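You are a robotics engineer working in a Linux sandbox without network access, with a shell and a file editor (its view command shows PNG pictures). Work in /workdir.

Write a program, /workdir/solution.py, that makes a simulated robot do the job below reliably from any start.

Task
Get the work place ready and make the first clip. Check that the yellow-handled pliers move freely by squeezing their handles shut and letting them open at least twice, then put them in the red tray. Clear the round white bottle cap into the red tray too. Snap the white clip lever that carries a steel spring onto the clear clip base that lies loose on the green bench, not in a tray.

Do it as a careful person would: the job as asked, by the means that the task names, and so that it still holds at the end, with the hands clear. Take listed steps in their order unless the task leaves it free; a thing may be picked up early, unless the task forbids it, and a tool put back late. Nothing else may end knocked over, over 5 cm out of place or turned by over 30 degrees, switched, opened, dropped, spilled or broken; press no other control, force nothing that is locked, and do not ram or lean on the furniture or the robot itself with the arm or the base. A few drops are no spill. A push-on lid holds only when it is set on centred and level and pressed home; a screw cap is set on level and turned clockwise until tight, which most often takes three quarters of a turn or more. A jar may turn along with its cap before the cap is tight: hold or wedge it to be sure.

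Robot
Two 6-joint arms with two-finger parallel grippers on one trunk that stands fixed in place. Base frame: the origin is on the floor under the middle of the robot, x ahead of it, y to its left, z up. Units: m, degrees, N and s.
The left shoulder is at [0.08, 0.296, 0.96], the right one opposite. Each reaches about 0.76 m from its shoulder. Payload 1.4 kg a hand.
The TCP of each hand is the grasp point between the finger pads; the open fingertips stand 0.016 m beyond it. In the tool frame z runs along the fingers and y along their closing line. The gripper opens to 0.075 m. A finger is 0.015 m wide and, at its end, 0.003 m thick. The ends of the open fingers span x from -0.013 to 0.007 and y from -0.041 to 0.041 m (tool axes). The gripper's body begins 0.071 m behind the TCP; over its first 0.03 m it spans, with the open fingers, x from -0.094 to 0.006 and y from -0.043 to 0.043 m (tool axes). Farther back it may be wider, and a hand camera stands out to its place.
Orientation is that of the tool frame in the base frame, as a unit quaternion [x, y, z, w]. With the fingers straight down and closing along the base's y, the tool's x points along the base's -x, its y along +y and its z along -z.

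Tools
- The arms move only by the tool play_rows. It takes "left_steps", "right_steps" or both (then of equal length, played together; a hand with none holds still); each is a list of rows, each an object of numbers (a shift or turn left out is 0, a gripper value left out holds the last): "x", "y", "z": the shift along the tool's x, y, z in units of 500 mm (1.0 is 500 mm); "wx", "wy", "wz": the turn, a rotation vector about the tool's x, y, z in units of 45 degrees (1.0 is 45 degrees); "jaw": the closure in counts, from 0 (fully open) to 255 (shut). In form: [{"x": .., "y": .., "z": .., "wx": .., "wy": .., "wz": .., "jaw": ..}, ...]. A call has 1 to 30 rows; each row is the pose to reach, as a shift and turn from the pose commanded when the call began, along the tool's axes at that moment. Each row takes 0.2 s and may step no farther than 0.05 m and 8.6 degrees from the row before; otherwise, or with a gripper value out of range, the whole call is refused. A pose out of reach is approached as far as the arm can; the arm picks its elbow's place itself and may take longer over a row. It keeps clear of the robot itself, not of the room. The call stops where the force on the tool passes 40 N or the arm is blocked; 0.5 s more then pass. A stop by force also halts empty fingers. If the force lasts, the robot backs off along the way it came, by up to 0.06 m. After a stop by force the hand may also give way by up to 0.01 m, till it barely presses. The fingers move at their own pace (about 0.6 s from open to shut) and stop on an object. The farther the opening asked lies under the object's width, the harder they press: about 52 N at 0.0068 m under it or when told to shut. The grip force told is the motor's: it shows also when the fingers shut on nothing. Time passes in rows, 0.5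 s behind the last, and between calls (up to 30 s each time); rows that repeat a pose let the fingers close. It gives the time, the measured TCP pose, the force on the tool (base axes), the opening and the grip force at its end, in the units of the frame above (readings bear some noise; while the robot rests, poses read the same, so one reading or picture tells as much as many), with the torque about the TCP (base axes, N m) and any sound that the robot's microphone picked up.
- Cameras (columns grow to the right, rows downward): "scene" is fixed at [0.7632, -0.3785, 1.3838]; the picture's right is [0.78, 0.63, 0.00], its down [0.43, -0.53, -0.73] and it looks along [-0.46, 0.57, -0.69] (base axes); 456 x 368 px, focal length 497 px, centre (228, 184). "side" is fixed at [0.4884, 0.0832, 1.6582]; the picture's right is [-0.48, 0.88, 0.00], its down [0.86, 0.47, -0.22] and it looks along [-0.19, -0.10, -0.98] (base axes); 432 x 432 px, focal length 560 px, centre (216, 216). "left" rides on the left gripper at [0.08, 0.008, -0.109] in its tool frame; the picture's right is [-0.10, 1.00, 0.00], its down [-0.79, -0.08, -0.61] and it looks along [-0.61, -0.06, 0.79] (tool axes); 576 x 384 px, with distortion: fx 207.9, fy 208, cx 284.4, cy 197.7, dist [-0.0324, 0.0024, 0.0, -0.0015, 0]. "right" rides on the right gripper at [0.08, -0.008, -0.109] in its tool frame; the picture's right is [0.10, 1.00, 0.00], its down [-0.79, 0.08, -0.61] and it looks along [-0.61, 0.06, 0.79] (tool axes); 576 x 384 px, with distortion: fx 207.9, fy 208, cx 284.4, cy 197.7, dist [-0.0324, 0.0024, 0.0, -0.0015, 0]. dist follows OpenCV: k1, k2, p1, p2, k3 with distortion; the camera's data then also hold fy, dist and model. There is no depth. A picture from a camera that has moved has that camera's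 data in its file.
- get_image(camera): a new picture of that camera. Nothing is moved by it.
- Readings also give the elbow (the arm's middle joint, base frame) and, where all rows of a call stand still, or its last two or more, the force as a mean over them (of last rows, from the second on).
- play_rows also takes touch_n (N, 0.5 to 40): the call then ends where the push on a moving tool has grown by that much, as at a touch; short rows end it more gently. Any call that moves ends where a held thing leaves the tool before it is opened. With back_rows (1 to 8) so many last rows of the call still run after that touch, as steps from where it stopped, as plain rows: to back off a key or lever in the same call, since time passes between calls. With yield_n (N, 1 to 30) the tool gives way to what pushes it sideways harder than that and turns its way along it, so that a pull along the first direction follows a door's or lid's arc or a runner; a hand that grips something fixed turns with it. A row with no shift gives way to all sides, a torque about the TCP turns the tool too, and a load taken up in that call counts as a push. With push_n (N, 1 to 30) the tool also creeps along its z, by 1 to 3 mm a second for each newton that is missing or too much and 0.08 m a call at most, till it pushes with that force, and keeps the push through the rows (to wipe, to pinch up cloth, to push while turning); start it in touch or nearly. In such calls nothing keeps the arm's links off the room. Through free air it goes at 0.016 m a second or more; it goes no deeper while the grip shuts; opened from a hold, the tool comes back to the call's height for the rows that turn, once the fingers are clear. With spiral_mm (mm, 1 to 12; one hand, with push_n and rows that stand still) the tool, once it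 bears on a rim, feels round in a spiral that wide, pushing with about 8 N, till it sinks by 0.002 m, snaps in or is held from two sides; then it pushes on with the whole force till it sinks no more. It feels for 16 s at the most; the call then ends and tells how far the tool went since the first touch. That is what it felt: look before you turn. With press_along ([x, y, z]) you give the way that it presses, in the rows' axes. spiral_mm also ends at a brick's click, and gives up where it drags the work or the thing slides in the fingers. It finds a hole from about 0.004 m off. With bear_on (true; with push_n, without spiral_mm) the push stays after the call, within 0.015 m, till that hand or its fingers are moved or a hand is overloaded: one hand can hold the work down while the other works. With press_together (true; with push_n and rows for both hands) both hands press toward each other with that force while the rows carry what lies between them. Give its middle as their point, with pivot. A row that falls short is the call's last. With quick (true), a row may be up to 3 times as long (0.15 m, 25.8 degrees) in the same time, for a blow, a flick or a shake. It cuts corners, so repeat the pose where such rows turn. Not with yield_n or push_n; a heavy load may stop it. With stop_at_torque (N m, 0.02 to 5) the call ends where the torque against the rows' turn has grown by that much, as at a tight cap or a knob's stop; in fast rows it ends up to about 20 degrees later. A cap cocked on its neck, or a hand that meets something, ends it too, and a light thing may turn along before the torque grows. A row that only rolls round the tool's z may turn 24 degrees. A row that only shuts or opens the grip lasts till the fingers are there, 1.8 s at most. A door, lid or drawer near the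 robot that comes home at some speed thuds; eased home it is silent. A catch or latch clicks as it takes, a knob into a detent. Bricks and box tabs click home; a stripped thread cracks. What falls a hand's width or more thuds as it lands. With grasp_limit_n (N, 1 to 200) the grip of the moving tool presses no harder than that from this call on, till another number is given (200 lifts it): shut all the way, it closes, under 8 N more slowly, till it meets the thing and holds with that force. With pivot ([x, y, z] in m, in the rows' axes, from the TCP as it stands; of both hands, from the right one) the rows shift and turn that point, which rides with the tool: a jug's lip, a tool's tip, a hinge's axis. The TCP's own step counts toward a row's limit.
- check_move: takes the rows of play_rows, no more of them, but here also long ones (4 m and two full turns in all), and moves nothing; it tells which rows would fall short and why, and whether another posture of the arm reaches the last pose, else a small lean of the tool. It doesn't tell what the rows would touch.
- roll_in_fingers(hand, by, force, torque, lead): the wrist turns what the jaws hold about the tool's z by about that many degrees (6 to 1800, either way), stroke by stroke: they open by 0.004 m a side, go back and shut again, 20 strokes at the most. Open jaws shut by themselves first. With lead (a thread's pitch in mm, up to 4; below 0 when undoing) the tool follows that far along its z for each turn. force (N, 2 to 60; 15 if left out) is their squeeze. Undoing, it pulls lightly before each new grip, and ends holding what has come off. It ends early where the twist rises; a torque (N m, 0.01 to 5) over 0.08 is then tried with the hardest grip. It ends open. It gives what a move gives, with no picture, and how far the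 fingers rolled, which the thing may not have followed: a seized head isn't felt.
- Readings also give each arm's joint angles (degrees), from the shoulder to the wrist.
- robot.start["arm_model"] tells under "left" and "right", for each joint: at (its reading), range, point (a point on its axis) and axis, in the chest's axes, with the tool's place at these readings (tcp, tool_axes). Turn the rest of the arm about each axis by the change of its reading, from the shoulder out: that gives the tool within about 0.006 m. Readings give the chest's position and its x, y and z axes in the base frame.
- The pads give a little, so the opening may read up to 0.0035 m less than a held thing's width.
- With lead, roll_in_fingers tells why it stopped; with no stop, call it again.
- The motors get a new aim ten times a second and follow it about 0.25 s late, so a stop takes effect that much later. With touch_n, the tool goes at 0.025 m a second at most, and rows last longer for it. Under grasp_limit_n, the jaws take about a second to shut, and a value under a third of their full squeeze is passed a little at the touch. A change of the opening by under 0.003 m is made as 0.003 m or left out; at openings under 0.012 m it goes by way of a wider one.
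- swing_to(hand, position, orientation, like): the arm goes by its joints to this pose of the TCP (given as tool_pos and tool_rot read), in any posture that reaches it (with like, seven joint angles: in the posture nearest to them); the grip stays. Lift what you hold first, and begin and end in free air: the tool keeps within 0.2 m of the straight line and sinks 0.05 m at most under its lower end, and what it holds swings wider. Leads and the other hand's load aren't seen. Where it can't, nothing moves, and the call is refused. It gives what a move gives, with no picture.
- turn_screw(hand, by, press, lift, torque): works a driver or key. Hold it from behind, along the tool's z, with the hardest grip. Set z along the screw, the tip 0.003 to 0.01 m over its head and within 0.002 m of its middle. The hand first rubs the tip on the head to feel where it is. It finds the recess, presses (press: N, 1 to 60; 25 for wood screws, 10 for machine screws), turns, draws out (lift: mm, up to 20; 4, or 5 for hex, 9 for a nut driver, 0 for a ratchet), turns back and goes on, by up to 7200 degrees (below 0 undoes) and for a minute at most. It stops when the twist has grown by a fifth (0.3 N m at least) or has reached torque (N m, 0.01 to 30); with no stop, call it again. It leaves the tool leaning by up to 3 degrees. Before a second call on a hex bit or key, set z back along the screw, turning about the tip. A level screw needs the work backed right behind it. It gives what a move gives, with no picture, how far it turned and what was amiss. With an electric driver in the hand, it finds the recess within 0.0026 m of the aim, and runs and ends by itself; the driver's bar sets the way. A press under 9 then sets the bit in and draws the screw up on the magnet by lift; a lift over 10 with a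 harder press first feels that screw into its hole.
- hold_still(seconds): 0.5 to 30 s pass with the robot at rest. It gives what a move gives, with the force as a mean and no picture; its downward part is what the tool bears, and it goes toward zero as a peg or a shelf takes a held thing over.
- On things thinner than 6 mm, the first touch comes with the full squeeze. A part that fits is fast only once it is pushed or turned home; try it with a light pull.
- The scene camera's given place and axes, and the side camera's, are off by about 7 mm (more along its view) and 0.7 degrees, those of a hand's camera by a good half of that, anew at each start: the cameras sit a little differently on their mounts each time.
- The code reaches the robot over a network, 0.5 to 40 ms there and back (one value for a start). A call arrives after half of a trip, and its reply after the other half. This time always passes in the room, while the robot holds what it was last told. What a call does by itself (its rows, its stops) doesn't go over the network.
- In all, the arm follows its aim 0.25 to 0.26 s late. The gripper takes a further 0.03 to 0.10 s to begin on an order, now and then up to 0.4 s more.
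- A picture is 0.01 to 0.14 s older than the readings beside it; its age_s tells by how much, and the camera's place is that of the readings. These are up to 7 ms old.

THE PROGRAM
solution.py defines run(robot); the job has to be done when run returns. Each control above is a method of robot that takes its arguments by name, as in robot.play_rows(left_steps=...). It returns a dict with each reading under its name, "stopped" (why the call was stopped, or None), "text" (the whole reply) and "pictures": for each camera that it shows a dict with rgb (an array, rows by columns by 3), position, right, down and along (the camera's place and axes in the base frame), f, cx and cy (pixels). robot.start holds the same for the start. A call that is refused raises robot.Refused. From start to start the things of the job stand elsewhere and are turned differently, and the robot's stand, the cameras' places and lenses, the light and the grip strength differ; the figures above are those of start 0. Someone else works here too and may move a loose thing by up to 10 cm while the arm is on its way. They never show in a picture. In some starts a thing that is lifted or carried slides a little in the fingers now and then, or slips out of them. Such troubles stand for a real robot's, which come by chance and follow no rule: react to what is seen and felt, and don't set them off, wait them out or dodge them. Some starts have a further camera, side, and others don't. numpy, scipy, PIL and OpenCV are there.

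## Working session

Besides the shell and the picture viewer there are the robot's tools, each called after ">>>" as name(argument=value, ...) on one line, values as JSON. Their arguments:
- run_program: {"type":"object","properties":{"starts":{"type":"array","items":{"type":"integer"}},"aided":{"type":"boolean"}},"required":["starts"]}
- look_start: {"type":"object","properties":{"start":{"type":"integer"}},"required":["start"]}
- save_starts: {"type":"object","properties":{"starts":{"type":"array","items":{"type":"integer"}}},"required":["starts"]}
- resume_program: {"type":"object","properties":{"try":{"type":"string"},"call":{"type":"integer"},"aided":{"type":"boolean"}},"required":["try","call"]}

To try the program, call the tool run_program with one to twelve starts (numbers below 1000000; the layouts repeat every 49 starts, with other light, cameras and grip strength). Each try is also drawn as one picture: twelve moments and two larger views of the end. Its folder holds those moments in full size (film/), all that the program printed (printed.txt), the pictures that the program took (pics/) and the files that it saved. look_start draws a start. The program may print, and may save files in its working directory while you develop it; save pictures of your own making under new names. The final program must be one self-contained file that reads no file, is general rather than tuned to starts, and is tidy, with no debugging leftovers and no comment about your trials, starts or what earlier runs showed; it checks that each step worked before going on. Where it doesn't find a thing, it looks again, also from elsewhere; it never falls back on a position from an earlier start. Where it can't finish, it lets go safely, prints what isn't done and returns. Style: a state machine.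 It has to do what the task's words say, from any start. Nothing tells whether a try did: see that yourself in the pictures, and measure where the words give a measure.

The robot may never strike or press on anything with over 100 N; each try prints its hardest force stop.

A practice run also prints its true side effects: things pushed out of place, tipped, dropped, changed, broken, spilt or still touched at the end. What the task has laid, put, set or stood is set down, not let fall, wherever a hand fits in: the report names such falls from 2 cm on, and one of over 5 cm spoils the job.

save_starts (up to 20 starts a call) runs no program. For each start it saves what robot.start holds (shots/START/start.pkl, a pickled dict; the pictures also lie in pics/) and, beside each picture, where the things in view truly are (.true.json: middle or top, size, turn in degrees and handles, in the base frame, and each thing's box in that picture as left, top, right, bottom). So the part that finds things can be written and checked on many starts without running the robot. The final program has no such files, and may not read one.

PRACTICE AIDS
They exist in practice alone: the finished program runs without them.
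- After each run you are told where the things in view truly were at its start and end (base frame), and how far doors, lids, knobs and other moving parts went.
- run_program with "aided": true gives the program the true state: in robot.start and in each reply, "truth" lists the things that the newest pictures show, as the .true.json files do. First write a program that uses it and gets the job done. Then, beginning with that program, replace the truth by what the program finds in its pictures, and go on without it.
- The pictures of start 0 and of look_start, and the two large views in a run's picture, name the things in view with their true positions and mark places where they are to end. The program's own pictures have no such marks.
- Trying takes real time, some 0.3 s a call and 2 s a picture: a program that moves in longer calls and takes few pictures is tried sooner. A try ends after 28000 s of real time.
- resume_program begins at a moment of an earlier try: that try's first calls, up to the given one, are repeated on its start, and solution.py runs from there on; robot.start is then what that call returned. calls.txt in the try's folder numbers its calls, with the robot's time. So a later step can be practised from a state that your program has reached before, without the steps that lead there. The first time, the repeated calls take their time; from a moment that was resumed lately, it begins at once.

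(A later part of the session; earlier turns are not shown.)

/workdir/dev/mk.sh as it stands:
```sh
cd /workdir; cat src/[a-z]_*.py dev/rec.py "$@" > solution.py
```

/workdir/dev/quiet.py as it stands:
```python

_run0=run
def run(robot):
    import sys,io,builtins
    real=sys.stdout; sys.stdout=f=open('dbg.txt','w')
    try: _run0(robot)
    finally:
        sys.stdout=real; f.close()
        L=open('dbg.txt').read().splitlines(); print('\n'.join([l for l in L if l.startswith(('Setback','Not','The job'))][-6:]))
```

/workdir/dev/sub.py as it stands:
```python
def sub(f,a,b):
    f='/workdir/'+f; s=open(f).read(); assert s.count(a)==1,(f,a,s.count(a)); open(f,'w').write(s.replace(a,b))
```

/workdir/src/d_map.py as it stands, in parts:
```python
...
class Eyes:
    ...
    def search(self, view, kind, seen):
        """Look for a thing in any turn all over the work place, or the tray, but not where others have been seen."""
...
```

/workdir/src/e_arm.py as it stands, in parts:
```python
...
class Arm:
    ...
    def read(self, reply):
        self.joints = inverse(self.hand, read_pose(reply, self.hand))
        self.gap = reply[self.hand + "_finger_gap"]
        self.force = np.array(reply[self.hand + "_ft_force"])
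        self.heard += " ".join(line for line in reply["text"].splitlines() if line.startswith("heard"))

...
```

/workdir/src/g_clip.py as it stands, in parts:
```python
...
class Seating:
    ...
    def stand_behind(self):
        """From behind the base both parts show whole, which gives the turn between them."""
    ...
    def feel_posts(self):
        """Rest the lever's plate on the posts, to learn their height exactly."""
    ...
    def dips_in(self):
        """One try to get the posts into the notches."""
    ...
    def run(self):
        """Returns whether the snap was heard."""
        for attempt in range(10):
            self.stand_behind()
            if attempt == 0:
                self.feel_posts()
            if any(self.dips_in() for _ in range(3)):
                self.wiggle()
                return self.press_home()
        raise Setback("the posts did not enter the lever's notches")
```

```bash
cd /workdir && cat > /tmp/st.py <<'EOF'
import re,glob,sys,numpy as np
for d in sorted(sum([glob.glob('/workdir/runs/%s_*'%r) for r in sys.argv[1:]],[])):
    try: L=open(d+'/dbg.txt').read().splitlines()
    except Exception: continue
    out=[];hand=''
    for l in L:
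        if 'choose lever' in l: out.append('\n      '+l.split()[3][0].upper())
        m=re.search(r'T \[(.*?)\] (-?\d+) (\d+)\|(\d+)',l)
        if 'behind' in l and m: out.append('[%s]'%m.group(2))
        elif 'missed at' in l and m: out.append(m.group(2))
        elif ' IN ' in l: out.append('IN')
    print(d.split('/')[-1],' '.join(out).replace('\n      ','',1))
EOF
python3 /tmp/st.py 039 040 041 047
```

```text
039_start13 L 
      L [-1] 0 
      L [0] 0 0 0 [0] 2 2 2 [0] 6 7 7 [5] IN 
      L [-1] 0 0 1 
      L
039_start16 L 
      L [0] 0 0 0 [0] 6 5 5 [-6] -6 -6 -6 [-1] -2 -1 0 [0] 1 1 IN
039_start19 L [-2] -3 IN
039_start20 L [0] 0 0 0 [0] 0 0 0 [0] IN
039_start27 L [0] 
      L [1] 5 5 5 [1] 1 0 -1 [0] IN
039_start28 L [2] IN
039_start35 L [-2] IN
039_start38 L [2] -1 -2 -3 [1] 1 1 2 [1] IN
039_start4 L [0] 10 10 16 [16] 16 14 15 [15] 16 17 18 [18] 16 16 18 [22] 23 25 24 [22] 21 22 23 [22] 23 23 24 [25] 25 24 25 [27] 24 24 24 [24] 23 22
039_start44 L [1] IN
039_start45 L 
      L 
      L [-1] 2 2 2 [-1] 1 IN
039_start8 L 
      L 
      L [5] 5 5 6 [0] -1 -2 -2 [-1] -6 -6 -3 [1] IN
040_start0 
040_start10 
040_start12 
040_start15 
040_start2 
040_start21 
040_start23 
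040_start25 
040_start26 
040_start34 
040_start6 
040_start9 
041_start50 L [0] -6 -7 -7 [1] IN
041_start51 L [9] 9 9 8 [0] 0 0 0 [-1] -1 0 0 [2] 3 6 5 [-1] 0 0 -3 [-1] 1 IN
041_start53 L 
      L [0] 0 0 0 [0] IN
041_start54 L [1] 2 IN
041_start56 L [0] IN 
      L [-1] 0 0 0 [0] -1 -1 0 [0] 0 0 0 [-1] 1 0 -1 [0] 0 0 0 [0] 0 -1 -2 [0] 0 0 -2 [0] -1 0 1 [0] 16 17 17 [-4] -3 -3 -3 
      L
041_start57 L [2] 4 4 5 [0] 0 -2 IN
041_start59 L 
      L [1] 1 0 0 [0] 0 0 0 [0] -1 -1 -1 [0] 1 -1 1 [0] 0 0 0 [0] 0 -1 -1 [0] 1 1 -1 [0] 0 0 0 [2] 2 1 1 [0] 2 -1 -1 
      L [-1] -1 -1 -1 [-1] 0 -1 0 [0] -1 -1
041_start61 L [0] -3 -1 -1 [-1] IN
041_start62 L [0] 0 -5 -5 [0] 1 2 2 [0] IN
041_start65 L 
      L [-2] -4 -1 IN
041_start76 L [2] 3 4 4 [1] 8 8 8 [1] 6 6 6 [1] IN
041_start94 L 
      L 
      L [-2] IN
047_start52 L [-5] -5 -8 -9 [-4] -4 -6 -8 [-3] -4 -6 -9 [-4] -4 -6 -7 [-3] -4 -5 -5 [-2] -4 -6 -6 [-2] -5 -6 -8 [-2] -6 -7 -8 [-4] 4 4 4 [-1] -2 -2 -2 
      L 
      R [-1] -1 0 0 [0] -1 -1 -1 [-1] -1 0 IN
047_start56 L [-2] -1 -1 -3 [0] 0 0 0 [-2] -2 -2 -2 [0] 0 IN
```

```bash
cd /workdir && cat > /tmp/ed.py <<'EOF'
exec(open('/workdir/dev/sub.py').read())
g='src/g_clip.py'
sub(g,'''        for attempt in range(10):
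            self.stand_behind()
            if attempt == 0:
                self.feel_posts()
            if any(self.dips_in() for _ in range(3)):
''','''        for attempt in range(18):
            self.stand_behind()
            if attempt == 0:
                self.feel_posts()
            if self.dips_in():
''')
EOF
python3 /tmp/ed.py && sh dev/mk.sh dev/dbg.py dev/quiet.py && rm -rf old/src8 && cp -r src old/src8
```

```text
(no output)
```

>>> run_program(starts=[101,109,112,115,116,120,122,127,128,130,131,134], aided=true)

```text
start 101: the program ran to its end; ended at 260 s after 186 calls; force stops 0; side effects: none; picture: runs/048_start101/film.png
truly, at the start (base frame, m): pliers handle middle [0.347, 0.143, 0.755], turned to -0.0 degrees (shut 0.0, open 18.0); long-nose pliers middle [0.325, 0.157, 0.755], turned -109.0 degrees; reject tray top [0.491, -0.026, 0.754], turned -140.0 degrees; white bottle cap middle [0.576, -0.099, 0.755], turned -50.0 degrees; clear clip base middle [0.419, 0.057, 0.753], turned 157.0 degrees; sprung white clip lever middle [0.416, 0.161, 0.754], turned -135.0 degrees; red reject tray middle [0.491, -0.026, 0.764], turned -140.0 degrees; press lever middle [0.277, 0.531, 0.911], turned to -0.0 degrees (shut 0.0, open 42.0); small blue basket middle [0.548, 0.371, 0.801], turned 151.0 degrees; clip thumb lever middle [0.601, 0.073, 0.758], turned to -0.0 degrees (shut 0.0, open 8.0); spring press middle [0.281, 0.536, 0.789], turned 135.0 degrees; clip thumb lever middle [0.638, 0.107, 0.758], turned to -0.0 degrees (shut 0.0, open 8.0); clip thumb lever middle [0.635, 0.039, 0.758], turned to -0.0 degrees (shut 0.0, open 8.0)
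truly, at the end (base frame, m): pliers handle middle [0.481, -0.037, 0.772], turned to -0.0 degrees (shut 0.0, open 18.0); long-nose pliers middle [0.464, -0.018, 0.773], turned -124.0 degrees; reject tray top [0.492, -0.026, 0.754], turned -140.0 degrees; white bottle cap middle [0.52, -0.028, 0.759], turned -71.0 degrees; clear clip base middle [0.42, 0.055, 0.753], turned 158.0 degrees; press lever middle [0.277, 0.531, 0.911], turned to -0.0 degrees (shut 0.0, open 42.0); small blue basket middle [0.548, 0.371, 0.801], turned 151.0 degrees; spring press middle [0.281, 0.536, 0.789], turned 135.0 degrees
truly, parts that move: pliers handle turns from 0 (shut) to 18 (open) degrees: -0 at the start, -0 to 18.5 on the way, -0 at the end; press lever turns from 0 (shut) to 42 (open) degrees: -0 at the start, -0 to -0 on the way, -0 at the end; clip thumb lever turns from 0 (shut) to 8 (open) degrees: -0 at the start, -0 to -0 on the way, -0 at the end; clip thumb lever turns from 0 (shut) to 8 (open) degrees: -0 at the start, -0 to -0 on the way, -0 at the end; clip thumb lever turns from 0 (shut) to 8 (open) degrees: -0 at the start, -0 to -0 on the way, -0 at the end; clip thumb lever turns from 0 (shut) to 8 (open) degrees: -0 at the start, -0 to -0 on the way, -0 at the end; clip thumb lever turns from 0 (shut) to 8 (open) degrees: -0 at the start, -0 to -0 on the way, -0 at the end; clip thumb lever turns from 0 (shut) to 8 (open) degrees: -0 at the start, -0 to -0 on the way, -0 at the end
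The job is done.

start 109: the program ran to its end; ended at 799 s after 1108 calls; force stops 0; side effects: none; picture: runs/048_start109/film.png
truly, at the start (base frame, m): pliers handle middle [0.34, -0.046, 0.755], turned to -0.0 degrees (shut 0.0, open 18.0); long-nose pliers middle [0.34, -0.071, 0.755], turned 15.0 degrees; reject tray top [0.453, -0.167, 0.754], turned -141.0 degrees; white bottle cap middle [0.562, -0.114, 0.755], turned 66.0 degrees; clear clip base middle [0.385, 0.02, 0.753], turned -179.0 degrees; red reject tray middle [0.453, -0.167, 0.764], turned -141.0 degrees; sprung white clip lever middle [0.451, 0.055, 0.754], turned -135.0 degrees; press lever middle [0.312, 0.425, 0.911], turned to -0.0 degrees (shut 0.0, open 42.0); clip thumb lever middle [0.637, -0.033, 0.758], turned to -0.0 degrees (shut 0.0, open 8.0); spring press middle [0.316, 0.43, 0.789], turned 135.0 degrees; small blue basket middle [0.583, 0.265, 0.801], turned 151.0 degrees; clip thumb lever middle [0.671, -0.067, 0.758], turned to -0.0 degrees (shut 0.0, open 8.0); clip thumb lever middle [0.701, -0.097, 0.758], turned to -0.0 degrees (shut 0.0, open 8.0); yellow parts tray middle [0.688, -0.047, 0.759], turned 135.0 degrees; clip thumb lever middle [0.673, 0.001, 0.758], turned to -0.0 degrees (shut 0.0, open 8.0)
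truly, at the end (base frame, m): pliers handle middle [0.456, -0.142, 0.773], turned to -0.0 degrees (shut 0.0, open 18.0); long-nose pliers middle [0.461, -0.167, 0.77], turned 25.0 degrees; reject tray top [0.454, -0.168, 0.754], turned -140.0 degrees; white bottle cap middle [0.452, -0.186, 0.759], turned -154.0 degrees; clear clip base middle [0.371, 0.007, 0.753], turned 171.0 degrees; small blue basket middle [0.583, 0.265, 0.801], turned 151.0 degrees; red reject tray middle [0.454, -0.168, 0.764], turned -140.0 degrees
truly, parts that move: pliers handle turns from 0 (shut) to 18 (open) degrees: -0 at the start, -0 to 18.5 on the way, -0 at the end; press lever turns from 0 (shut) to 42 (open) degrees: -0 at the start, -0 to -0 on the way, -0 at the end; clip thumb lever turns from 0 (shut) to 8 (open) degrees: -0 at the start, -0 to -0 on the way, -0 at the end; clip thumb lever turns from 0 (shut) to 8 (open) degrees: -0 at the start, -0 to -0 on the way, -0 at the end; clip thumb lever turns from 0 (shut) to 8 (open) degrees: -0 at the start, -0 to -0 on the way, -0 at the end; clip thumb lever turns from 0 (shut) to 8 (open) degrees: -0 at the start, -0 to -0 on the way, -0 at the end; clip thumb lever turns from 0 (shut) to 8 (open) degrees: -0 at the start, -0 to -0 on the way, -0 at the end; clip thumb lever turns from 0 (shut) to 8 (open) degrees: -0 at the start, -0 to -0 on the way, -0 at the end
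Setback in snapping the lever onto the base: the posts did not enter the lever's notches
Setback in snapping the lever onto the base: the posts did not enter the lever's notches
The job is done.

start 112: the program ran to its end; ended at 403 s after 368 calls; force stops 0; side effects: none; picture: runs/048_start112/film.png
truly, at the start (base frame, m): pliers handle middle [0.436, 0.111, 0.755], turned to -0.0 degrees (shut 0.0, open 18.0); long-nose pliers middle [0.461, 0.116, 0.755], turned 115.0 degrees; reject tray top [0.432, -0.061, 0.754], turned 20.0 degrees; white bottle cap middle [0.55, -0.108, 0.755], turned -66.0 degrees; clear clip base middle [0.557, -0.007, 0.753], turned 156.0 degrees; red reject tray middle [0.432, -0.061, 0.764], turned 20.0 degrees; sprung white clip lever middle [0.608, 0.17, 0.754], turned -180.0 degrees; clip thumb lever middle [0.677, -0.071, 0.758], turned to -0.0 degrees (shut 0.0, open 8.0); clip thumb lever middle [0.677, -0.114, 0.758], turned to -0.0 degrees (shut 0.0, open 8.0); clip thumb lever middle [0.677, -0.023, 0.758], turned to -0.0 degrees (shut 0.0, open 8.0); yellow parts tray middle [0.703, -0.07, 0.759], turned 90.0 degrees
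truly, at the end (base frame, m): pliers handle middle [0.442, -0.054, 0.771], turned to -0.0 degrees (shut 0.0, open 18.0); long-nose pliers middle [0.452, -0.078, 0.772], turned 36.0 degrees; reject tray top [0.432, -0.061, 0.754], turned 19.0 degrees; white bottle cap middle [0.408, -0.053, 0.759], turned -86.0 degrees; clear clip base middle [0.45, 0.076, 0.753], turned 58.0 degrees
truly, parts that move: pliers handle turns from 0 (shut) to 18 (open) degrees: -0 at the start, -0 to 18.5 on the way, -0 at the end; clip thumb lever turns from 0 (shut) to 8 (open) degrees: -0 at the start, -0 to -0 on the way, -0 at the end; clip thumb lever turns from 0 (shut) to 8 (open) degrees: -0 at the start, -0 to -0 on the way, -0 at the end; clip thumb lever turns from 0 (shut) to 8 (open) degrees: -0 at the start, -0 to -0 on the way, -0 at the end; clip thumb lever turns from 0 (shut) to 8 (open) degrees: -0 at the start, -0 to -0 on the way, -0 at the end; clip thumb lever turns from 0 (shut) to 8 (open) degrees: -0 at the start, -0 to -0 on the way, -0 at the end; clip thumb lever turns from 0 (shut) to 8 (open) degrees: -0 at the start, -0 to -0 on the way, -0 at the end
Setback in snapping the lever onto the base: the lever did not snap onto the base
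The job is done.

start 115: the program ran to its end; ended at 438 s after 451 calls; force stops 0; side effects: none; picture: runs/048_start115/film.png
truly, at the start (base frame, m): pliers handle middle [0.324, -0.052, 0.755], turned to -0.0 degrees (shut 0.0, open 18.0); long-nose pliers middle [0.333, -0.028, 0.755], turned 173.0 degrees; reject tray top [0.439, -0.124, 0.754], turned -75.0 degrees; white bottle cap middle [0.585, -0.105, 0.755], turned -146.0 degrees; clear clip base middle [0.386, 0.065, 0.753], turned 39.0 degrees; red reject tray middle [0.439, -0.124, 0.764], turned -75.0 degrees; sprung white clip lever middle [0.416, 0.09, 0.754], turned -135.0 degrees; clip thumb lever middle [0.601, 0.003, 0.758], turned to -0.0 degrees (shut 0.0, open 8.0); small blue basket middle [0.548, 0.301, 0.801], turned 151.0 degrees; press lever middle [0.277, 0.461, 0.911], turned to -0.0 degrees (shut 0.0, open 42.0); clip thumb lever middle [0.635, -0.031, 0.758], turned to -0.0 degrees (shut 0.0, open 8.0); finished spring clip middle [0.634, -0.034, 0.757], turned -127.0 degrees; clip thumb lever middle [0.638, 0.036, 0.758], turned to -0.0 degrees (shut 0.0, open 8.0); finished spring clip middle [0.636, 0.034, 0.757], turned -132.0 degrees; clip thumb lever middle [0.666, -0.062, 0.758], turned to -0.0 degrees (shut 0.0, open 8.0); yellow parts tray middle [0.653, -0.012, 0.759], turned 135.0 degrees
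truly, at the end (base frame, m): pliers handle middle [0.433, -0.113, 0.771], turned to -0.0 degrees (shut 0.0, open 18.0); long-nose pliers middle [0.457, -0.105, 0.772], turned 124.0 degrees; reject tray top [0.439, -0.124, 0.754], turned -74.0 degrees; white bottle cap middle [0.432, -0.144, 0.759], turned -106.0 degrees; clear clip base middle [0.383, 0.048, 0.753], turned 156.0 degrees; press lever middle [0.277, 0.461, 0.911], turned to -0.0 degrees (shut 0.0, open 42.0); small blue basket middle [0.548, 0.301, 0.801], turned 151.0 degrees; spring press middle [0.281, 0.465, 0.789], turned 135.0 degrees; red reject tray middle [0.439, -0.124, 0.764], turned -74.0 degrees
truly, parts that move: pliers handle turns from 0 (shut) to 18 (open) degrees: -0 at the start, -0 to 18.5 on the way, -0 at the end; clip thumb lever turns from 0 (shut) to 8 (open) degrees: -0 at the start, -0 to -0 on the way, -0 at the end; press lever turns from 0 (shut) to 42 (open) degrees: -0 at the start, -0 to -0 on the way, -0 at the end; clip thumb lever turns from 0 (shut) to 8 (open) degrees: -0 at the start, -0 to -0 on the way, -0 at the end; clip thumb lever turns from 0 (shut) to 8 (open) degrees: -0 at the start, -0 to -0 on the way, -0 at the end; clip thumb lever turns from 0 (shut) to 8 (open) degrees: -0 at the start, -0 to -0 on the way, -0 at the end; clip thumb lever turns from 0 (shut) to 8 (open) degrees: -0 at the start, -0 to -0 on the way, -0 at the end; clip thumb lever turns from 0 (shut) to 8 (open) degrees: -0 at the start, -0 to -0 on the way, -0 at the end
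The job is done.

start 116: the program ran to its end; ended at 505 s after 587 calls; force stops 0; side effects: none; picture: runs/048_start116/film.png
truly, at the start (base frame, m): pliers handle middle [0.363, 0.037, 0.755], turned to -0.0 degrees (shut 0.0, open 18.0); long-nose pliers middle [0.389, 0.035, 0.755], turned 100.0 degrees; reject tray top [0.505, -0.15, 0.754], turned -109.0 degrees; white bottle cap middle [0.558, 0.001, 0.755], turned -121.0 degrees; clear clip base middle [0.406, 0.192, 0.753], turned -63.0 degrees; sprung white clip lever middle [0.416, 0.161, 0.754], turned -135.0 degrees; small blue basket middle [0.548, 0.371, 0.801], turned 151.0 degrees; press lever middle [0.277, 0.531, 0.911], turned to -0.0 degrees (shut 0.0, open 42.0); red reject tray middle [0.505, -0.15, 0.764], turned -109.0 degrees; clip thumb lever middle [0.601, 0.073, 0.758], turned to -0.0 degrees (shut 0.0, open 8.0); spring press middle [0.281, 0.536, 0.789], turned 135.0 degrees; clip thumb lever middle [0.638, 0.107, 0.758], turned to -0.0 degrees (shut 0.0, open 8.0); clip thumb lever middle [0.635, 0.039, 0.758], turned to -0.0 degrees (shut 0.0, open 8.0); yellow parts tray middle [0.653, 0.059, 0.759], turned 135.0 degrees; clip thumb lever middle [0.67, 0.075, 0.758], turned to -0.0 degrees (shut 0.0, open 8.0); clip thumb lever middle [0.666, 0.009, 0.758], turned to -0.0 degrees (shut 0.0, open 8.0)
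truly, at the end (base frame, m): pliers handle middle [0.505, -0.133, 0.772], turned to -0.0 degrees (shut 0.0, open 18.0); long-nose pliers middle [0.529, -0.142, 0.772], turned 84.0 degrees; reject tray top [0.505, -0.15, 0.754], turned -109.0 degrees; white bottle cap middle [0.486, -0.161, 0.759], turned -141.0 degrees; clear clip base middle [0.372, 0.1, 0.753], turned -152.0 degrees; press lever middle [0.277, 0.531, 0.911], turned to -0.0 degrees (shut 0.0, open 42.0); small blue basket middle [0.548, 0.371, 0.801], turned 151.0 degrees; steel clip spring middle [0.379, 0.104, 0.754], turned -151.0 degrees; sprung white clip lever middle [0.374, 0.101, 0.754], turned -151.0 degrees; spring press middle [0.281, 0.536, 0.789], turned 135.0 degrees
truly, parts that move: pliers handle turns from 0 (shut) to 18 (open) degrees: -0 at the start, -0 to 18.5 on the way, -0 at the end; press lever turns from 0 (shut) to 42 (open) degrees: -0 at the start, -0 to -0 on the way, -0 at the end; clip thumb lever turns from 0 (shut) to 8 (open) degrees: -0 at the start, -0 to -0 on the way, -0 at the end; clip thumb lever turns from 0 (shut) to 8 (open) degrees: -0 at the start, -0 to -0 on the way, -0 at the end; clip thumb lever turns from 0 (shut) to 8 (open) degrees: -0 at the start, -0 to -0 on the way, -0 at the end; clip thumb lever turns from 0 (shut) to 8 (open) degrees: -0 at the start, -0 to -0 on the way, -0 at the end; clip thumb lever turns from 0 (shut) to 8 (open) degrees: -0 at the start, -0 to -0 on the way, -0 at the end; clip thumb lever turns from 0 (shut) to 8 (open) degrees: -0 at the start, -0 to -0 on the way, -0 at the end
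Setback in checking the pliers: the pliers is not where it was
The job is done.

start 120: the program ran to its end; ended at 427 s after 487 calls; force stops 0; side effects: base was pushed out of place; picture: runs/048_start120/film.png
truly, at the start (base frame, m): pliers handle middle [0.467, -0.023, 0.755], turned to -0.0 degrees (shut 0.0, open 18.0); long-nose pliers middle [0.463, -0.049, 0.755], turned 4.0 degrees; reject tray top [0.615, -0.139, 0.754], turned -35.0 degrees; white bottle cap middle [0.554, 0.051, 0.755], turned -88.0 degrees; clear clip base middle [0.455, 0.087, 0.753], turned 145.0 degrees; sprung white clip lever middle [0.486, 0.161, 0.754], turned -135.0 degrees; red reject tray middle [0.615, -0.139, 0.764], turned -35.0 degrees; press lever middle [0.347, 0.531, 0.911], turned to -0.0 degrees (shut 0.0, open 42.0); clip thumb lever middle [0.672, 0.073, 0.758], turned to -0.0 degrees (shut 0.0, open 8.0); small blue basket middle [0.619, 0.371, 0.801], turned 151.0 degrees; spring press middle [0.352, 0.536, 0.789], turned 135.0 degrees
truly, at the end (base frame, m): pliers handle middle [0.629, -0.144, 0.772], turned to -0.0 degrees (shut 0.0, open 18.0); long-nose pliers middle [0.614, -0.165, 0.772], turned -21.0 degrees; reject tray top [0.615, -0.139, 0.754], turned -35.0 degrees; white bottle cap middle [0.613, -0.111, 0.759], turned -72.0 degrees; clear clip base middle [0.429, 0.107, 0.753], turned 106.0 degrees; press lever middle [0.347, 0.531, 0.911], turned to -0.0 degrees (shut 0.0, open 42.0); spring press middle [0.352, 0.536, 0.789], turned 135.0 degrees; sprung white clip lever middle [0.43, 0.105, 0.754], turned 106.0 degrees; steel clip spring middle [0.431, 0.099, 0.754], turned 106.0 degrees; small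 blue basket middle [0.619, 0.371, 0.801], turned 151.0 degrees
truly, parts that move: pliers handle turns from 0 (shut) to 18 (open) degrees: -0 at the start, -0 to 18.5 on the way, -0 at the end; press lever turns from 0 (shut) to 42 (open) degrees: -0 at the start, -0 to -0 on the way, -0 at the end; clip thumb lever turns from 0 (shut) to 8 (open) degrees: -0 at the start, -0 to -0 on the way, -0 at the end; clip thumb lever turns from 0 (shut) to 8 (open) degrees: -0 at the start, -0 to -0 on the way, -0 at the end; clip thumb lever turns from 0 (shut) to 8 (open) degrees: -0 at the start, -0 to -0 on the way, -0 at the end; clip thumb lever turns from 0 (shut) to 8 (open) degrees: -0 at the start, -0 to -0 on the way, -0 at the end; clip thumb lever turns from 0 (shut) to 8 (open) degrees: -0 at the start, -0 to -0 on the way, -0 at the end; clip thumb lever turns from 0 (shut) to 8 (open) degrees: -0 at the start, -0 to -0 on the way, -0 at the end
The job is done.

start 122: the program ran to its end; ended at 333 s after 276 calls; force stops 0; side effects: none; picture: runs/048_start122/film.png
truly, at the start (base frame, m): pliers handle middle [0.428, -0.047, 0.755], turned to -0.0 degrees (shut 0.0, open 18.0); long-nose pliers middle [0.414, -0.026, 0.755], turned -132.0 degrees; reject tray top [0.547, -0.134, 0.754], turned 138.0 degrees; white bottle cap middle [0.47, 0.081, 0.755], turned -114.0 degrees; clear clip base middle [0.441, 0.165, 0.753], turned -165.0 degrees; sprung white clip lever middle [0.486, 0.161, 0.754], turned -135.0 degrees; red reject tray middle [0.547, -0.134, 0.764], turned 138.0 degrees; press lever middle [0.347, 0.531, 0.911], turned to -0.0 degrees (shut 0.0, open 42.0); small blue basket middle [0.619, 0.371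, 0.801], turned 151.0 degrees; clip thumb lever middle [0.672, 0.073, 0.758], turned to -0.0 degrees (shut 0.0, open 8.0); spring press middle [0.352, 0.536, 0.789], turned 135.0 degrees
truly, at the end (base frame, m): pliers handle middle [0.571, -0.13, 0.773], turned to -0.0 degrees (shut 0.0, open 18.0); long-nose pliers middle [0.547, -0.14, 0.77], turned -53.0 degrees; reject tray top [0.545, -0.133, 0.754], turned 139.0 degrees; white bottle cap middle [0.519, -0.136, 0.759], turned -73.0 degrees; clear clip base middle [0.422, 0.171, 0.753], turned 121.0 degrees; press lever middle [0.347, 0.531, 0.911], turned to -0.0 degrees (shut 0.0, open 42.0); sprung white clip lever middle [0.424, 0.168, 0.754], turned 121.0 degrees; steel clip spring middle [0.426, 0.164, 0.754], turned 121.0 degrees; spring press middle [0.352, 0.536, 0.789], turned 135.0 degrees; small blue basket middle [0.619, 0.371, 0.801], turned 151.0 degrees
truly, parts that move: pliers handle turns from 0 (shut) to 18 (open) degrees: -0 at the start, -0 to 18.5 on the way, -0 at the end; press lever turns from 0 (shut) to 42 (open) degrees: -0 at the start, -0 to -0 on the way, -0 at the end; clip thumb lever turns from 0 (shut) to 8 (open) degrees: -0 at the start, -0 to -0 on the way, -0 at the end; clip thumb lever turns from 0 (shut) to 8 (open) degrees: -0 at the start, -0 to -0 on the way, -0 at the end; clip thumb lever turns from 0 (shut) to 8 (open) degrees: -0 at the start, -0 to -0 on the way, -0 at the end; clip thumb lever turns from 0 (shut) to 8 (open) degrees: -0 at the start, -0 to -0 on the way, -0 at the end; clip thumb lever turns from 0 (shut) to 8 (open) degrees: -0 at the start, -0 to -0 on the way, -0 at the end; clip thumb lever turns from 0 (shut) to 8 (open) degrees: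 -0 at the start, -0 to -0 on the way, -0 at the end
The job is done.

start 127: the program ran to its end; ended at 313 s after 293 calls; force stops 0; side effects: none; picture: runs/048_start127/film.png
truly, at the start (base frame, m): pliers handle middle [0.415, -0.092, 0.755], turned to -0.0 degrees (shut 0.0, open 18.0); long-nose pliers middle [0.432, -0.073, 0.755], turned 153.0 degrees; reject tray top [0.6, -0.161, 0.754], turned -36.0 degrees; white bottle cap middle [0.552, -0.054, 0.755], turned -132.0 degrees; clear clip base middle [0.512, 0.033, 0.753], turned -72.0 degrees; sprung white clip lever middle [0.451, 0.126, 0.754], turned -135.0 degrees; red reject tray middle [0.6, -0.161, 0.764], turned -36.0 degrees; press lever middle [0.312, 0.496, 0.911], turned to -0.0 degrees (shut 0.0, open 42.0)
truly, at the end (base frame, m): pliers handle middle [0.571, -0.161, 0.774], turned to -0.0 degrees (shut 0.0, open 18.0); long-nose pliers middle [0.594, -0.149, 0.771], turned 130.0 degrees; reject tray top [0.6, -0.161, 0.754], turned -36.0 degrees; white bottle cap middle [0.636, -0.16, 0.759], turned -93.0 degrees; clear clip base middle [0.426, 0.048, 0.753], turned 58.0 degrees; press lever middle [0.312, 0.496, 0.911], turned to -0.0 degrees (shut 0.0, open 42.0); small blue basket middle [0.583, 0.336, 0.801], turned 151.0 degrees; spring press middle [0.316, 0.5, 0.789], turned 135.0 degrees
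truly, parts that move: pliers handle turns from 0 (shut) to 18 (open) degrees: -0 at the start, -0 to 18.5 on the way, -0 at the end; press lever turns from 0 (shut) to 42 (open) degrees: -0 at the start, -0 to -0 on the way, -0 at the end; clip thumb lever turns from 0 (shut) to 8 (open) degrees: -0 at the start, -0 to -0 on the way, -0 at the end; clip thumb lever turns from 0 (shut) to 8 (open) degrees: -0 at the start, -0 to -0 on the way, -0 at the end; clip thumb lever turns from 0 (shut) to 8 (open) degrees: -0 at the start, -0 to -0 on the way, -0 at the end; clip thumb lever turns from 0 (shut) to 8 (open) degrees: -0 at the start, -0 to -0 on the way, -0 at the end; clip thumb lever turns from 0 (shut) to 8 (open) degrees: -0 at the start, -0 to -0 on the way, -0 at the end; clip thumb lever turns from 0 (shut) to 8 (open) degrees: -0 at the start, -0 to -0 on the way, -0 at the end
The job is done.

start 128: the program ran to its end; ended at 311 s after 256 calls; force stops 0; side effects: none; picture: runs/048_start128/film.png
truly, at the start (base frame, m): pliers handle middle [0.359, -0.028, 0.755], turned to -0.0 degrees (shut 0.0, open 18.0); long-nose pliers middle [0.368, -0.052, 0.755], turned 34.0 degrees; reject tray top [0.524, -0.197, 0.754], turned 100.0 degrees; white bottle cap middle [0.646, -0.08, 0.755], turned 75.0 degrees; clear clip base middle [0.435, 0.16, 0.753], turned 143.0 degrees; sprung white clip lever middle [0.451, 0.126, 0.754], turned -135.0 degrees; red reject tray middle [0.524, -0.197, 0.764], turned 100.0 degrees; press lever middle [0.312, 0.496, 0.911], turned to -0.0 degrees (shut 0.0, open 42.0); small blue basket middle [0.583, 0.336, 0.801], turned 151.0 degrees; clip thumb lever middle [0.637, 0.038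, 0.758], turned to -0.0 degrees (shut 0.0, open 8.0); spring press middle [0.316, 0.5, 0.789], turned 135.0 degrees; clip thumb lever middle [0.673, 0.072, 0.758], turned to -0.0 degrees (shut 0.0, open 8.0); clip thumb lever middle [0.671, 0.004, 0.758], turned to -0.0 degrees (shut 0.0, open 8.0); yellow parts tray middle [0.688, 0.023, 0.759], turned 135.0 degrees; clip thumb lever middle [0.701, -0.026, 0.758], turned to -0.0 degrees (shut 0.0, open 8.0)
truly, at the end (base frame, m): pliers handle middle [0.501, -0.182, 0.773], turned to -0.0 degrees (shut 0.0, open 18.0); long-nose pliers middle [0.525, -0.19, 0.77], turned 84.0 degrees; reject tray top [0.524, -0.197, 0.754], turned 100.0 degrees; white bottle cap middle [0.546, -0.218, 0.759], turned 14.0 degrees; clear clip base middle [0.398, 0.152, 0.753], turned 121.0 degrees; press lever middle [0.312, 0.496, 0.911], turned to -0.0 degrees (shut 0.0, open 42.0); sprung white clip lever middle [0.399, 0.149, 0.754], turned 121.0 degrees; steel clip spring middle [0.402, 0.145, 0.754], turned 121.0 degrees; small blue basket middle [0.583, 0.336, 0.801], turned 151.0 degrees; spring press middle [0.316, 0.5, 0.789], turned 135.0 degrees; red reject tray middle [0.524, -0.197, 0.764], turned 100.0 degrees
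truly, parts that move: pliers handle turns from 0 (shut) to 18 (open) degrees: -0 at the start, -0 to 18.5 on the way, -0 at the end; press lever turns from 0 (shut) to 42 (open) degrees: -0 at the start, -0 to -0 on the way, -0 at the end; clip thumb lever turns from 0 (shut) to 8 (open) degrees: -0 at the start, -0 to -0 on the way, -0 at the end; clip thumb lever turns from 0 (shut) to 8 (open) degrees: -0 at the start, -0 to -0 on the way, -0 at the end; clip thumb lever turns from 0 (shut) to 8 (open) degrees: -0 at the start, -0 to -0 on the way, -0 at the end; clip thumb lever turns from 0 (shut) to 8 (open) degrees: -0 at the start, -0 to -0 on the way, -0 at the end; clip thumb lever turns from 0 (shut) to 8 (open) degrees: -0 at the start, -0 to -0 on the way, -0 at the end; clip thumb lever turns from 0 (shut) to 8 (open) degrees: -0 at the start, -0 to -0 on the way, -0 at the end
The job is done.

start 130: the program ran to its end; ended at 249 s after 209 calls; force stops 0; side effects: none; picture: runs/048_start130/film.png
truly, at the start (base frame, m): pliers handle middle [0.468, -0.09, 0.755], turned to -0.0 degrees (shut 0.0, open 18.0); long-nose pliers middle [0.465, -0.116, 0.755], turned 8.0 degrees; reject tray top [0.59, -0.183, 0.754], turned -34.0 degrees; white bottle cap middle [0.605, -0.04, 0.755], turned 55.0 degrees; clear clip base middle [0.451, 0.044, 0.753], turned 40.0 degrees; sprung white clip lever middle [0.486, 0.09, 0.754], turned -135.0 degrees; red reject tray middle [0.59, -0.183, 0.764], turned -34.0 degrees; press lever middle [0.347, 0.461, 0.911], turned to -0.0 degrees (shut 0.0, open 42.0); small blue basket middle [0.619, 0.301, 0.801], turned 151.0 degrees; spring press middle [0.352, 0.465, 0.789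], turned 135.0 degrees; clip thumb lever middle [0.672, 0.003, 0.758], turned to -0.0 degrees (shut 0.0, open 8.0); finished spring clip middle [0.669, 0.001, 0.757], turned -159.0 degrees; clip thumb lever middle [0.709, 0.036, 0.758], turned to -0.0 degrees (shut 0.0, open 8.0); clip thumb lever middle [0.706, -0.031, 0.758], turned to -0.0 degrees (shut 0.0, open 8.0); finished spring clip middle [0.707, 0.034, 0.757], turned -132.0 degrees; finished spring clip middle [0.704, -0.034, 0.757], turned -127.0 degrees
truly, at the end (base frame, m): pliers handle middle [0.61, -0.193, 0.773], turned to -0.0 degrees (shut 0.0, open 18.0); long-nose pliers middle [0.594, -0.214, 0.773], turned -23.0 degrees; reject tray top [0.591, -0.183, 0.754], turned -34.0 degrees; white bottle cap middle [0.591, -0.158, 0.759], turned 92.0 degrees; clear clip base middle [0.451, 0.044, 0.753], turned 38.0 degrees; spring press middle [0.352, 0.465, 0.789], turned 135.0 degrees; small blue basket middle [0.619, 0.301, 0.801], turned 151.0 degrees
truly, parts that move: pliers handle turns from 0 (shut) to 18 (open) degrees: -0 at the start, -0 to 18.5 on the way, -0 at the end; press lever turns from 0 (shut) to 42 (open) degrees: -0 at the start, -0 to -0 on the way, -0 at the end; clip thumb lever turns from 0 (shut) to 8 (open) degrees: -0 at the start, -0 to -0 on the way, -0 at the end; clip thumb lever turns from 0 (shut) to 8 (open) degrees: -0 at the start, -0 to -0 on the way, -0 at the end; clip thumb lever turns from 0 (shut) to 8 (open) degrees: -0 at the start, -0 to -0 on the way, -0 at the end; clip thumb lever turns from 0 (shut) to 8 (open) degrees: -0 at the start, -0 to -0 on the way, -0 at the end; clip thumb lever turns from 0 (shut) to 8 (open) degrees: -0 at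 the start, -0 to -0 on the way, -0 at the end; clip thumb lever turns from 0 (shut) to 8 (open) degrees: -0 at the start, -0 to -0 on the way, -0 at the end
The job is done.

start 131: the program ran to its end; ended at 342 s after 273 calls; force stops 0; side effects: none; picture: runs/048_start131/film.png
truly, at the start (base frame, m): pliers handle middle [0.462, 0.058, 0.755], turned to -0.0 degrees (shut 0.0, open 18.0); long-nose pliers middle [0.463, 0.032, 0.755], turned 16.0 degrees; reject tray top [0.547, -0.062, 0.754], turned 132.0 degrees; white bottle cap middle [0.626, -0.121, 0.755], turned -33.0 degrees; clear clip base middle [0.396, 0.147, 0.753], turned -85.0 degrees; sprung white clip lever middle [0.451, 0.126, 0.754], turned -135.0 degrees; red reject tray middle [0.547, -0.062, 0.764], turned 132.0 degrees; press lever middle [0.312, 0.496, 0.911], turned to -0.0 degrees (shut 0.0, open 42.0); small blue basket middle [0.583, 0.336, 0.801], turned 151.0 degrees; clip thumb lever middle [0.637, 0.038, 0.758], turned to -0.0 degrees (shut 0.0, open 8.0); finished spring clip middle [0.634, 0.037, 0.757], turned -159.0 degrees; clip thumb lever middle [0.673, 0.072, 0.758], turned to -0.0 degrees (shut 0.0, open 8.0); spring press middle [0.316, 0.5, 0.789], turned 135.0 degrees; clip thumb lever middle [0.671, 0.004, 0.758], turned to -0.0 degrees (shut 0.0, open 8.0); yellow parts tray middle [0.688, 0.023, 0.759], turned 135.0 degrees
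truly, at the end (base frame, m): pliers handle middle [0.522, -0.059, 0.774], turned to -0.0 degrees (shut 0.0, open 18.0); long-nose pliers middle [0.546, -0.05, 0.771], turned 122.0 degrees; reject tray top [0.547, -0.062, 0.754], turned 132.0 degrees; white bottle cap middle [0.581, -0.067, 0.759], turned 26.0 degrees; clear clip base middle [0.377, 0.104, 0.753], turned 58.0 degrees; small blue basket middle [0.583, 0.336, 0.801], turned 151.0 degrees; spring press middle [0.316, 0.5, 0.789], turned 135.0 degrees; sprung white clip lever middle [0.376, 0.101, 0.754], turned 59.0 degrees; steel clip spring middle [0.373, 0.097, 0.754], turned 59.0 degrees
truly, parts that move: pliers handle turns from 0 (shut) to 18 (open) degrees: -0 at the start, -0 to 18.5 on the way, -0 at the end; press lever turns from 0 (shut) to 42 (open) degrees: -0 at the start, -0 to -0 on the way, -0 at the end; clip thumb lever turns from 0 (shut) to 8 (open) degrees: -0 at the start, -0 to -0 on the way, -0 at the end; clip thumb lever turns from 0 (shut) to 8 (open) degrees: -0 at the start, -0 to -0 on the way, -0 at the end; clip thumb lever turns from 0 (shut) to 8 (open) degrees: -0 at the start, -0 to -0 on the way, -0 at the end; clip thumb lever turns from 0 (shut) to 8 (open) degrees: -0 at the start, -0 to -0 on the way, -0 at the end; clip thumb lever turns from 0 (shut) to 8 (open) degrees: -0 at the start, -0 to -0 on the way, -0 at the end; clip thumb lever turns from 0 (shut) to 8 (open) degrees: -0 at the start, -0 to -0 on the way, -0 at the end
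Setback in checking the pliers: the pliers is not where it was
The job is done.

start 134: the program ran to its end; ended at 450 s after 475 calls; force stops 0; side effects: none; picture: runs/048_start134/film.png
truly, at the start (base frame, m): pliers handle middle [0.315, 0.049, 0.755], turned to -0.0 degrees (shut 0.0, open 18.0); long-nose pliers middle [0.339, 0.058, 0.755], turned 124.0 degrees; reject tray top [0.414, -0.112, 0.754], turned -35.0 degrees; white bottle cap middle [0.523, 0.037, 0.755], turned -77.0 degrees; clear clip base middle [0.447, 0.071, 0.753], turned -65.0 degrees; red reject tray middle [0.414, -0.112, 0.764], turned -35.0 degrees; sprung white clip lever middle [0.416, 0.161, 0.754], turned -135.0 degrees; small blue basket middle [0.548, 0.371, 0.801], turned 151.0 degrees; press lever middle [0.277, 0.531, 0.911], turned to -0.0 degrees (shut 0.0, open 42.0); spring press middle [0.281, 0.536, 0.789], turned 135.0 degrees; clip thumb lever middle [0.601, 0.073, 0.758], turned to -0.0 degrees (shut 0.0, open 8.0); clip thumb lever middle [0.638, 0.107, 0.758], turned to -0.0 degrees (shut 0.0, open 8.0); clip thumb lever middle [0.635, 0.039, 0.758], turned to -0.0 degrees (shut 0.0, open 8.0); clip thumb lever middle [0.666, 0.009, 0.758], turned to -0.0 degrees (shut 0.0, open 8.0); yellow parts tray middle [0.653, 0.059, 0.759], turned 135.0 degrees; clip thumb lever middle [0.67, 0.075, 0.758], turned to -0.0 degrees (shut 0.0, open 8.0)
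truly, at the end (base frame, m): pliers handle middle [0.424, -0.12, 0.771], turned to -0.0 degrees (shut 0.0, open 18.0); long-nose pliers middle [0.409, -0.141, 0.772], turned -20.0 degrees; reject tray top [0.414, -0.114, 0.754], turned -36.0 degrees; white bottle cap middle [0.4, -0.087, 0.759], turned 22.0 degrees; clear clip base middle [0.427, 0.074, 0.753], turned 57.0 degrees; press lever middle [0.277, 0.531, 0.911], turned to -0.0 degrees (shut 0.0, open 42.0); small blue basket middle [0.548, 0.371, 0.801], turned 151.0 degrees; red reject tray middle [0.414, -0.114, 0.764], turned -36.0 degrees; spring press middle [0.281, 0.536, 0.789], turned 135.0 degrees
truly, parts that move: pliers handle turns from 0 (shut) to 18 (open) degrees: -0 at the start, -0 to 18.5 on the way, -0 at the end; press lever turns from 0 (shut) to 42 (open) degrees: -0 at the start, -0 to -0 on the way, -0 at the end; clip thumb lever turns from 0 (shut) to 8 (open) degrees: -0 at the start, -0 to -0 on the way, -0 at the end; clip thumb lever turns from 0 (shut) to 8 (open) degrees: -0 at the start, -0 to -0 on the way, -0 at the end; clip thumb lever turns from 0 (shut) to 8 (open) degrees: -0 at the start, -0 to -0 on the way, -0 at the end; clip thumb lever turns from 0 (shut) to 8 (open) degrees: -0 at the start, -0 to -0 on the way, -0 at the end; clip thumb lever turns from 0 (shut) to 8 (open) degrees: -0 at the start, -0 to -0 on the way, -0 at the end; clip thumb lever turns from 0 (shut) to 8 (open) degrees: -0 at the start, -0 to -0 on the way, -0 at the end
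The job is done.
```

```bash
cd /workdir && grep -v "lined\|sinks" runs/048_start120/dbg.txt | cut -c1-130; python3 /tmp/st.py 048; grep -l "pushed out" runs/*/* -r --include=*.txt --include=*.json 2>/dev/null | head; ls runs/048_start120
```

```text
[16] survey 12s ['tray [3. 4.] 0', 'pliers [4. 5.] -2', 'cap [3. 4.] 0', 'base [2. 5.] 1', 'lever [3. 5.] 0']
[16] choose pliers right ease 11.3 face 180 lean 20 bank 0
[31]   lowered True -1.2 above, Fz 3.6
[39] reached pliers miss [-0.16 -1.06 -1.36] q [ 33.  55.  73.  35. -10. -32.]
[51] confirmed pliers [4. 4.] -3 true z,tilt 755.0 0
[51] choose pliers right ease 8.3 face 180 lean 30 bank -7 goal [ 612. -146.] -24
[62]   lowered True -0.3 above, Fz 4.4
[68] reached pliers miss [-0.65 -0.37 -0.21] q [ 41.  44.  95.  23. -26. -41.]
[71] took pliers gap 16.2 held [ 0.98  0.   22.57]
[91]   lowered True -0.4 above, Fz 3.6
[94] set down pliers
[97] confirmed pliers [9. 1.] -3 true z,tilt 772.0 16
[97] choose cap right ease 4.6 face -140 lean 32 bank 0 goal [ 612. -112.] 20
[108]   lowered True -1.3 above, Fz 4.8
[126] reached cap miss  q [35. 66. 53. 29.  3.  2.]
[129] took cap gap 27.3 held [ 4.24  0.   22.76]
[140]   lowered True -2.4 above, Fz 4.3
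[143] set down cap
[146] confirmed cap [2. 1.] 0 true z,tilt 759.0 0
[146] choose lever left ease 2.7 face 0 lean 23 bank 0
[146] choose base left ease 9.9 face 0 lean 10 bank 0
[162]   lowered True -0.9 above, Fz 5.0
[167] reached lever miss [ 0.53 -0.41 -0.15] q [-20.  46.  89.  35.  20.  63.]
[170] took lever gap 14.3 held [ 7.94  0.   13.6 ]
[174]   tilt [-0.26 -1.45]
[175] behind gap 14.3 held [ 8.76  0.15 13.6 ] q [-28.  53.  75.  44.  -2.  -6.] T [-2.  1.  5.] 1 3|0
[184]   felt at z 3.8
[192]   missed at [-0.28 -0.03] z 4.0 T [-0. -1.  3.] 2 3|1
[200]   tilt [-1.01 -0.04]
[201] behind gap 14.3 held [ 8.56  0.14 13.6 ] q [-28.  51.  78.  43.  -3. -10.] T [1. 2. 6.] 5 3|0
[211]   missed at [-3.01 -0.8 ] z 4.0 T [-3. -1.  4.] 5 2|1
[217]   tilt [-1.03  1.1 ]
[218] behind gap 14.3 held [ 8.54  0.1  13.6 ] q [-29.  50.  79.  42.  -4. -15.] T [4. 2. 6.] 0 3|0
[236]   missed at [-0.96 -0.94] z 4.0 T [-1. -1.  3.] -2 3|1
[241]   tilt [-2.01 -0.09]
[242] behind gap 14.3 held [ 8.43  0.09 13.6 ] q [-28.  50.  79.  42.  -4. -15.] T [1. 2. 6.] 3 4|0
[262]   missed at [-1.15  0.11] z 3.7 T [ 0. -2.  4.] 6 3|0
[268]   tilt [-2.65  1.78]
[269] behind gap 14.3 held [ 8.53  0.26 13.6 ] q [-29.  50.  80.  42.  -5. -22.] T [0. 2. 7.] 1 4|0
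[287]   missed at [-1.   -0.13] z 3.6 T [-1. -1.  4.] 4 4|0
[295]   tilt [-2.51  1.33]
[296] behind gap 14.3 held [ 8.46  0.22 13.6 ] q [-29.  49.  82.  42.  -6. -28.] T [2. 1. 6.] 0 4|0
[312]   missed at [-1.77  0.6 ] z 3.8 T [-2.  1.  4.] 0 3|0
[320]   tilt [-1.98 -0.32]
[321] behind gap 14.3 held [ 8.53  0.22 13.6 ] q [-29.  49.  82.  41.  -6. -27.] T [0. 4. 6.] 2 4|0
[337]   missed at [-1.11 -0.53] z 3.9 T [ 0. -1.  4.] -1 3|1
[341]   tilt [-2.68  1.31]
[342] behind gap 14.3 held [ 8.45  0.24 13.6 ] q [-29.  49.  82.  41.  -6. -28.] T [1. 2. 7.] 1 4|0
[364]   missed at [-0.78  0.3 ] z 4.0 T [ 0. -1.  4.] 4 4|0
[373]   tilt [-2.3  -0.73]
[374] behind gap 14.3 held [ 8.43  0.25 13.6 ] q [-29.  48.  82.  42.  -7. -32.] T [1. 2. 7.] 0 4|0
[393]   missed at [-0.65 -0.22] z 4.9 T [ 0. -1.  4.] 4 5|0
[399]   tilt [-1.72  0.28]
[400] behind gap 14.3 held [ 8.47  0.29 13.6 ] q [-29.  48.  83.  42.  -7. -37.] T [0. 2. 8.] -1 4|0
[412]   missed at [-2.13 -1.9 ] z 3.0 T [-2. -1.  4.] -2 4|1
[416]   tilt [-1.88  0.9 ]
[417] behind gap 14.3 held [ 8.39  0.29 13.6 ] q [-28.  48.  84.  42.  -7. -37.] T [0. 2. 6.] 1 4|0
[444]   missed at [-0.5  -3.41] z 3.9 T [ 0. -3.  3.] 4 3|0
[450]   tilt [-2.16  0.94]
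[451] behind gap 14.3 held [ 8.44  0.37 13.6 ] q [-29.  46.  86.  42.  -8. -44.] T [1. 3. 8.] -1 4|0
[468]   IN [0.66 0.46 1.92]
[474]     press 5 z 0.8 Fz 5.2 gap 14.3 
[475]     press 9 z 0.1 Fz 8.9 gap 14.3 
[476]     press 13 z -0.6 Fz 13.7 gap 14.3 
[477]     press 16 z -1.9 Fz 15.8 gap 14.3 heard: snap
[478]     press 1 z 0.8 Fz 1.0 gap 14.3 heard: snap
[480] pull True [-0.01 -0.01  0.  ] T [-0. -0. -0.] 0 5|5 base z 760.0
[482]   lowered True -0.5 above, Fz 4.7
The job is done.
048_start101 L [1] IN
048_start109 L [0] 1 [0] 1 [1] 1 [1] 0 [0] 0 [0] -2 [0] 0 [0] 0 [0] 0 [0] 0 [0] 0 [0] -1 [0] 1 [0] 0 [1] 1 [0] -1 [0] 0 [0] 0 
      L [1] 1 [1] 2 [0] 1 [1] 6 [0] 0 [1] 2 [1] 0 [1] 0 [0] -1 [0] 0 [1] 1 [0] -1 [0] 1 [0] 1 [0] 2 [0] 5 [3] 6 [0] 3 
      L [-1] -1 [-5] -3 [0] -1 [0] IN
048_start112 L [0] 0 [-1] IN 
      L [-1] IN
048_start115 L [-1] -1 [-1] 0 [-5] -6 [0] 3 [1] -2 [0] 0 [-1] -1 [0] -1 [-4] -4 [0] -1 [0] IN
048_start116 L [0] 0 [1] 1 [1] 0 [1] 1 [0] 0 [0] 0 [1] 0 [0] 0 [0] 0 [0] 0 [0] 0 [0] 0 [1] IN
048_start120 L [1] 2 [5] 5 [0] -2 [3] 6 [1] 4 [0] 0 [2] -1 [1] 4 [0] 4 [-1] -2 [1] 4 [-1] IN
048_start122 L [0] -1 [-1] 0 [-1] IN
048_start127 L [1] 0 [0] -1 [-1] IN
048_start128 L [0] IN
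048_start130 L [0] IN
048_start131 L [1] 0 [0] 0 [0] IN
048_start134 L [-4] -4 [-4] -4 [-4] -4 [-4] -4 [-4] -4 [-4] -5 [-4] -4 [-4] -4 [-4] -5 [-4] -4 [-3] -3 [-4] -3 [-3] -3 [-3] IN
calls.txt
dbg.txt
film
film.png
log.pkl
pics
printed.txt
solution.py
```

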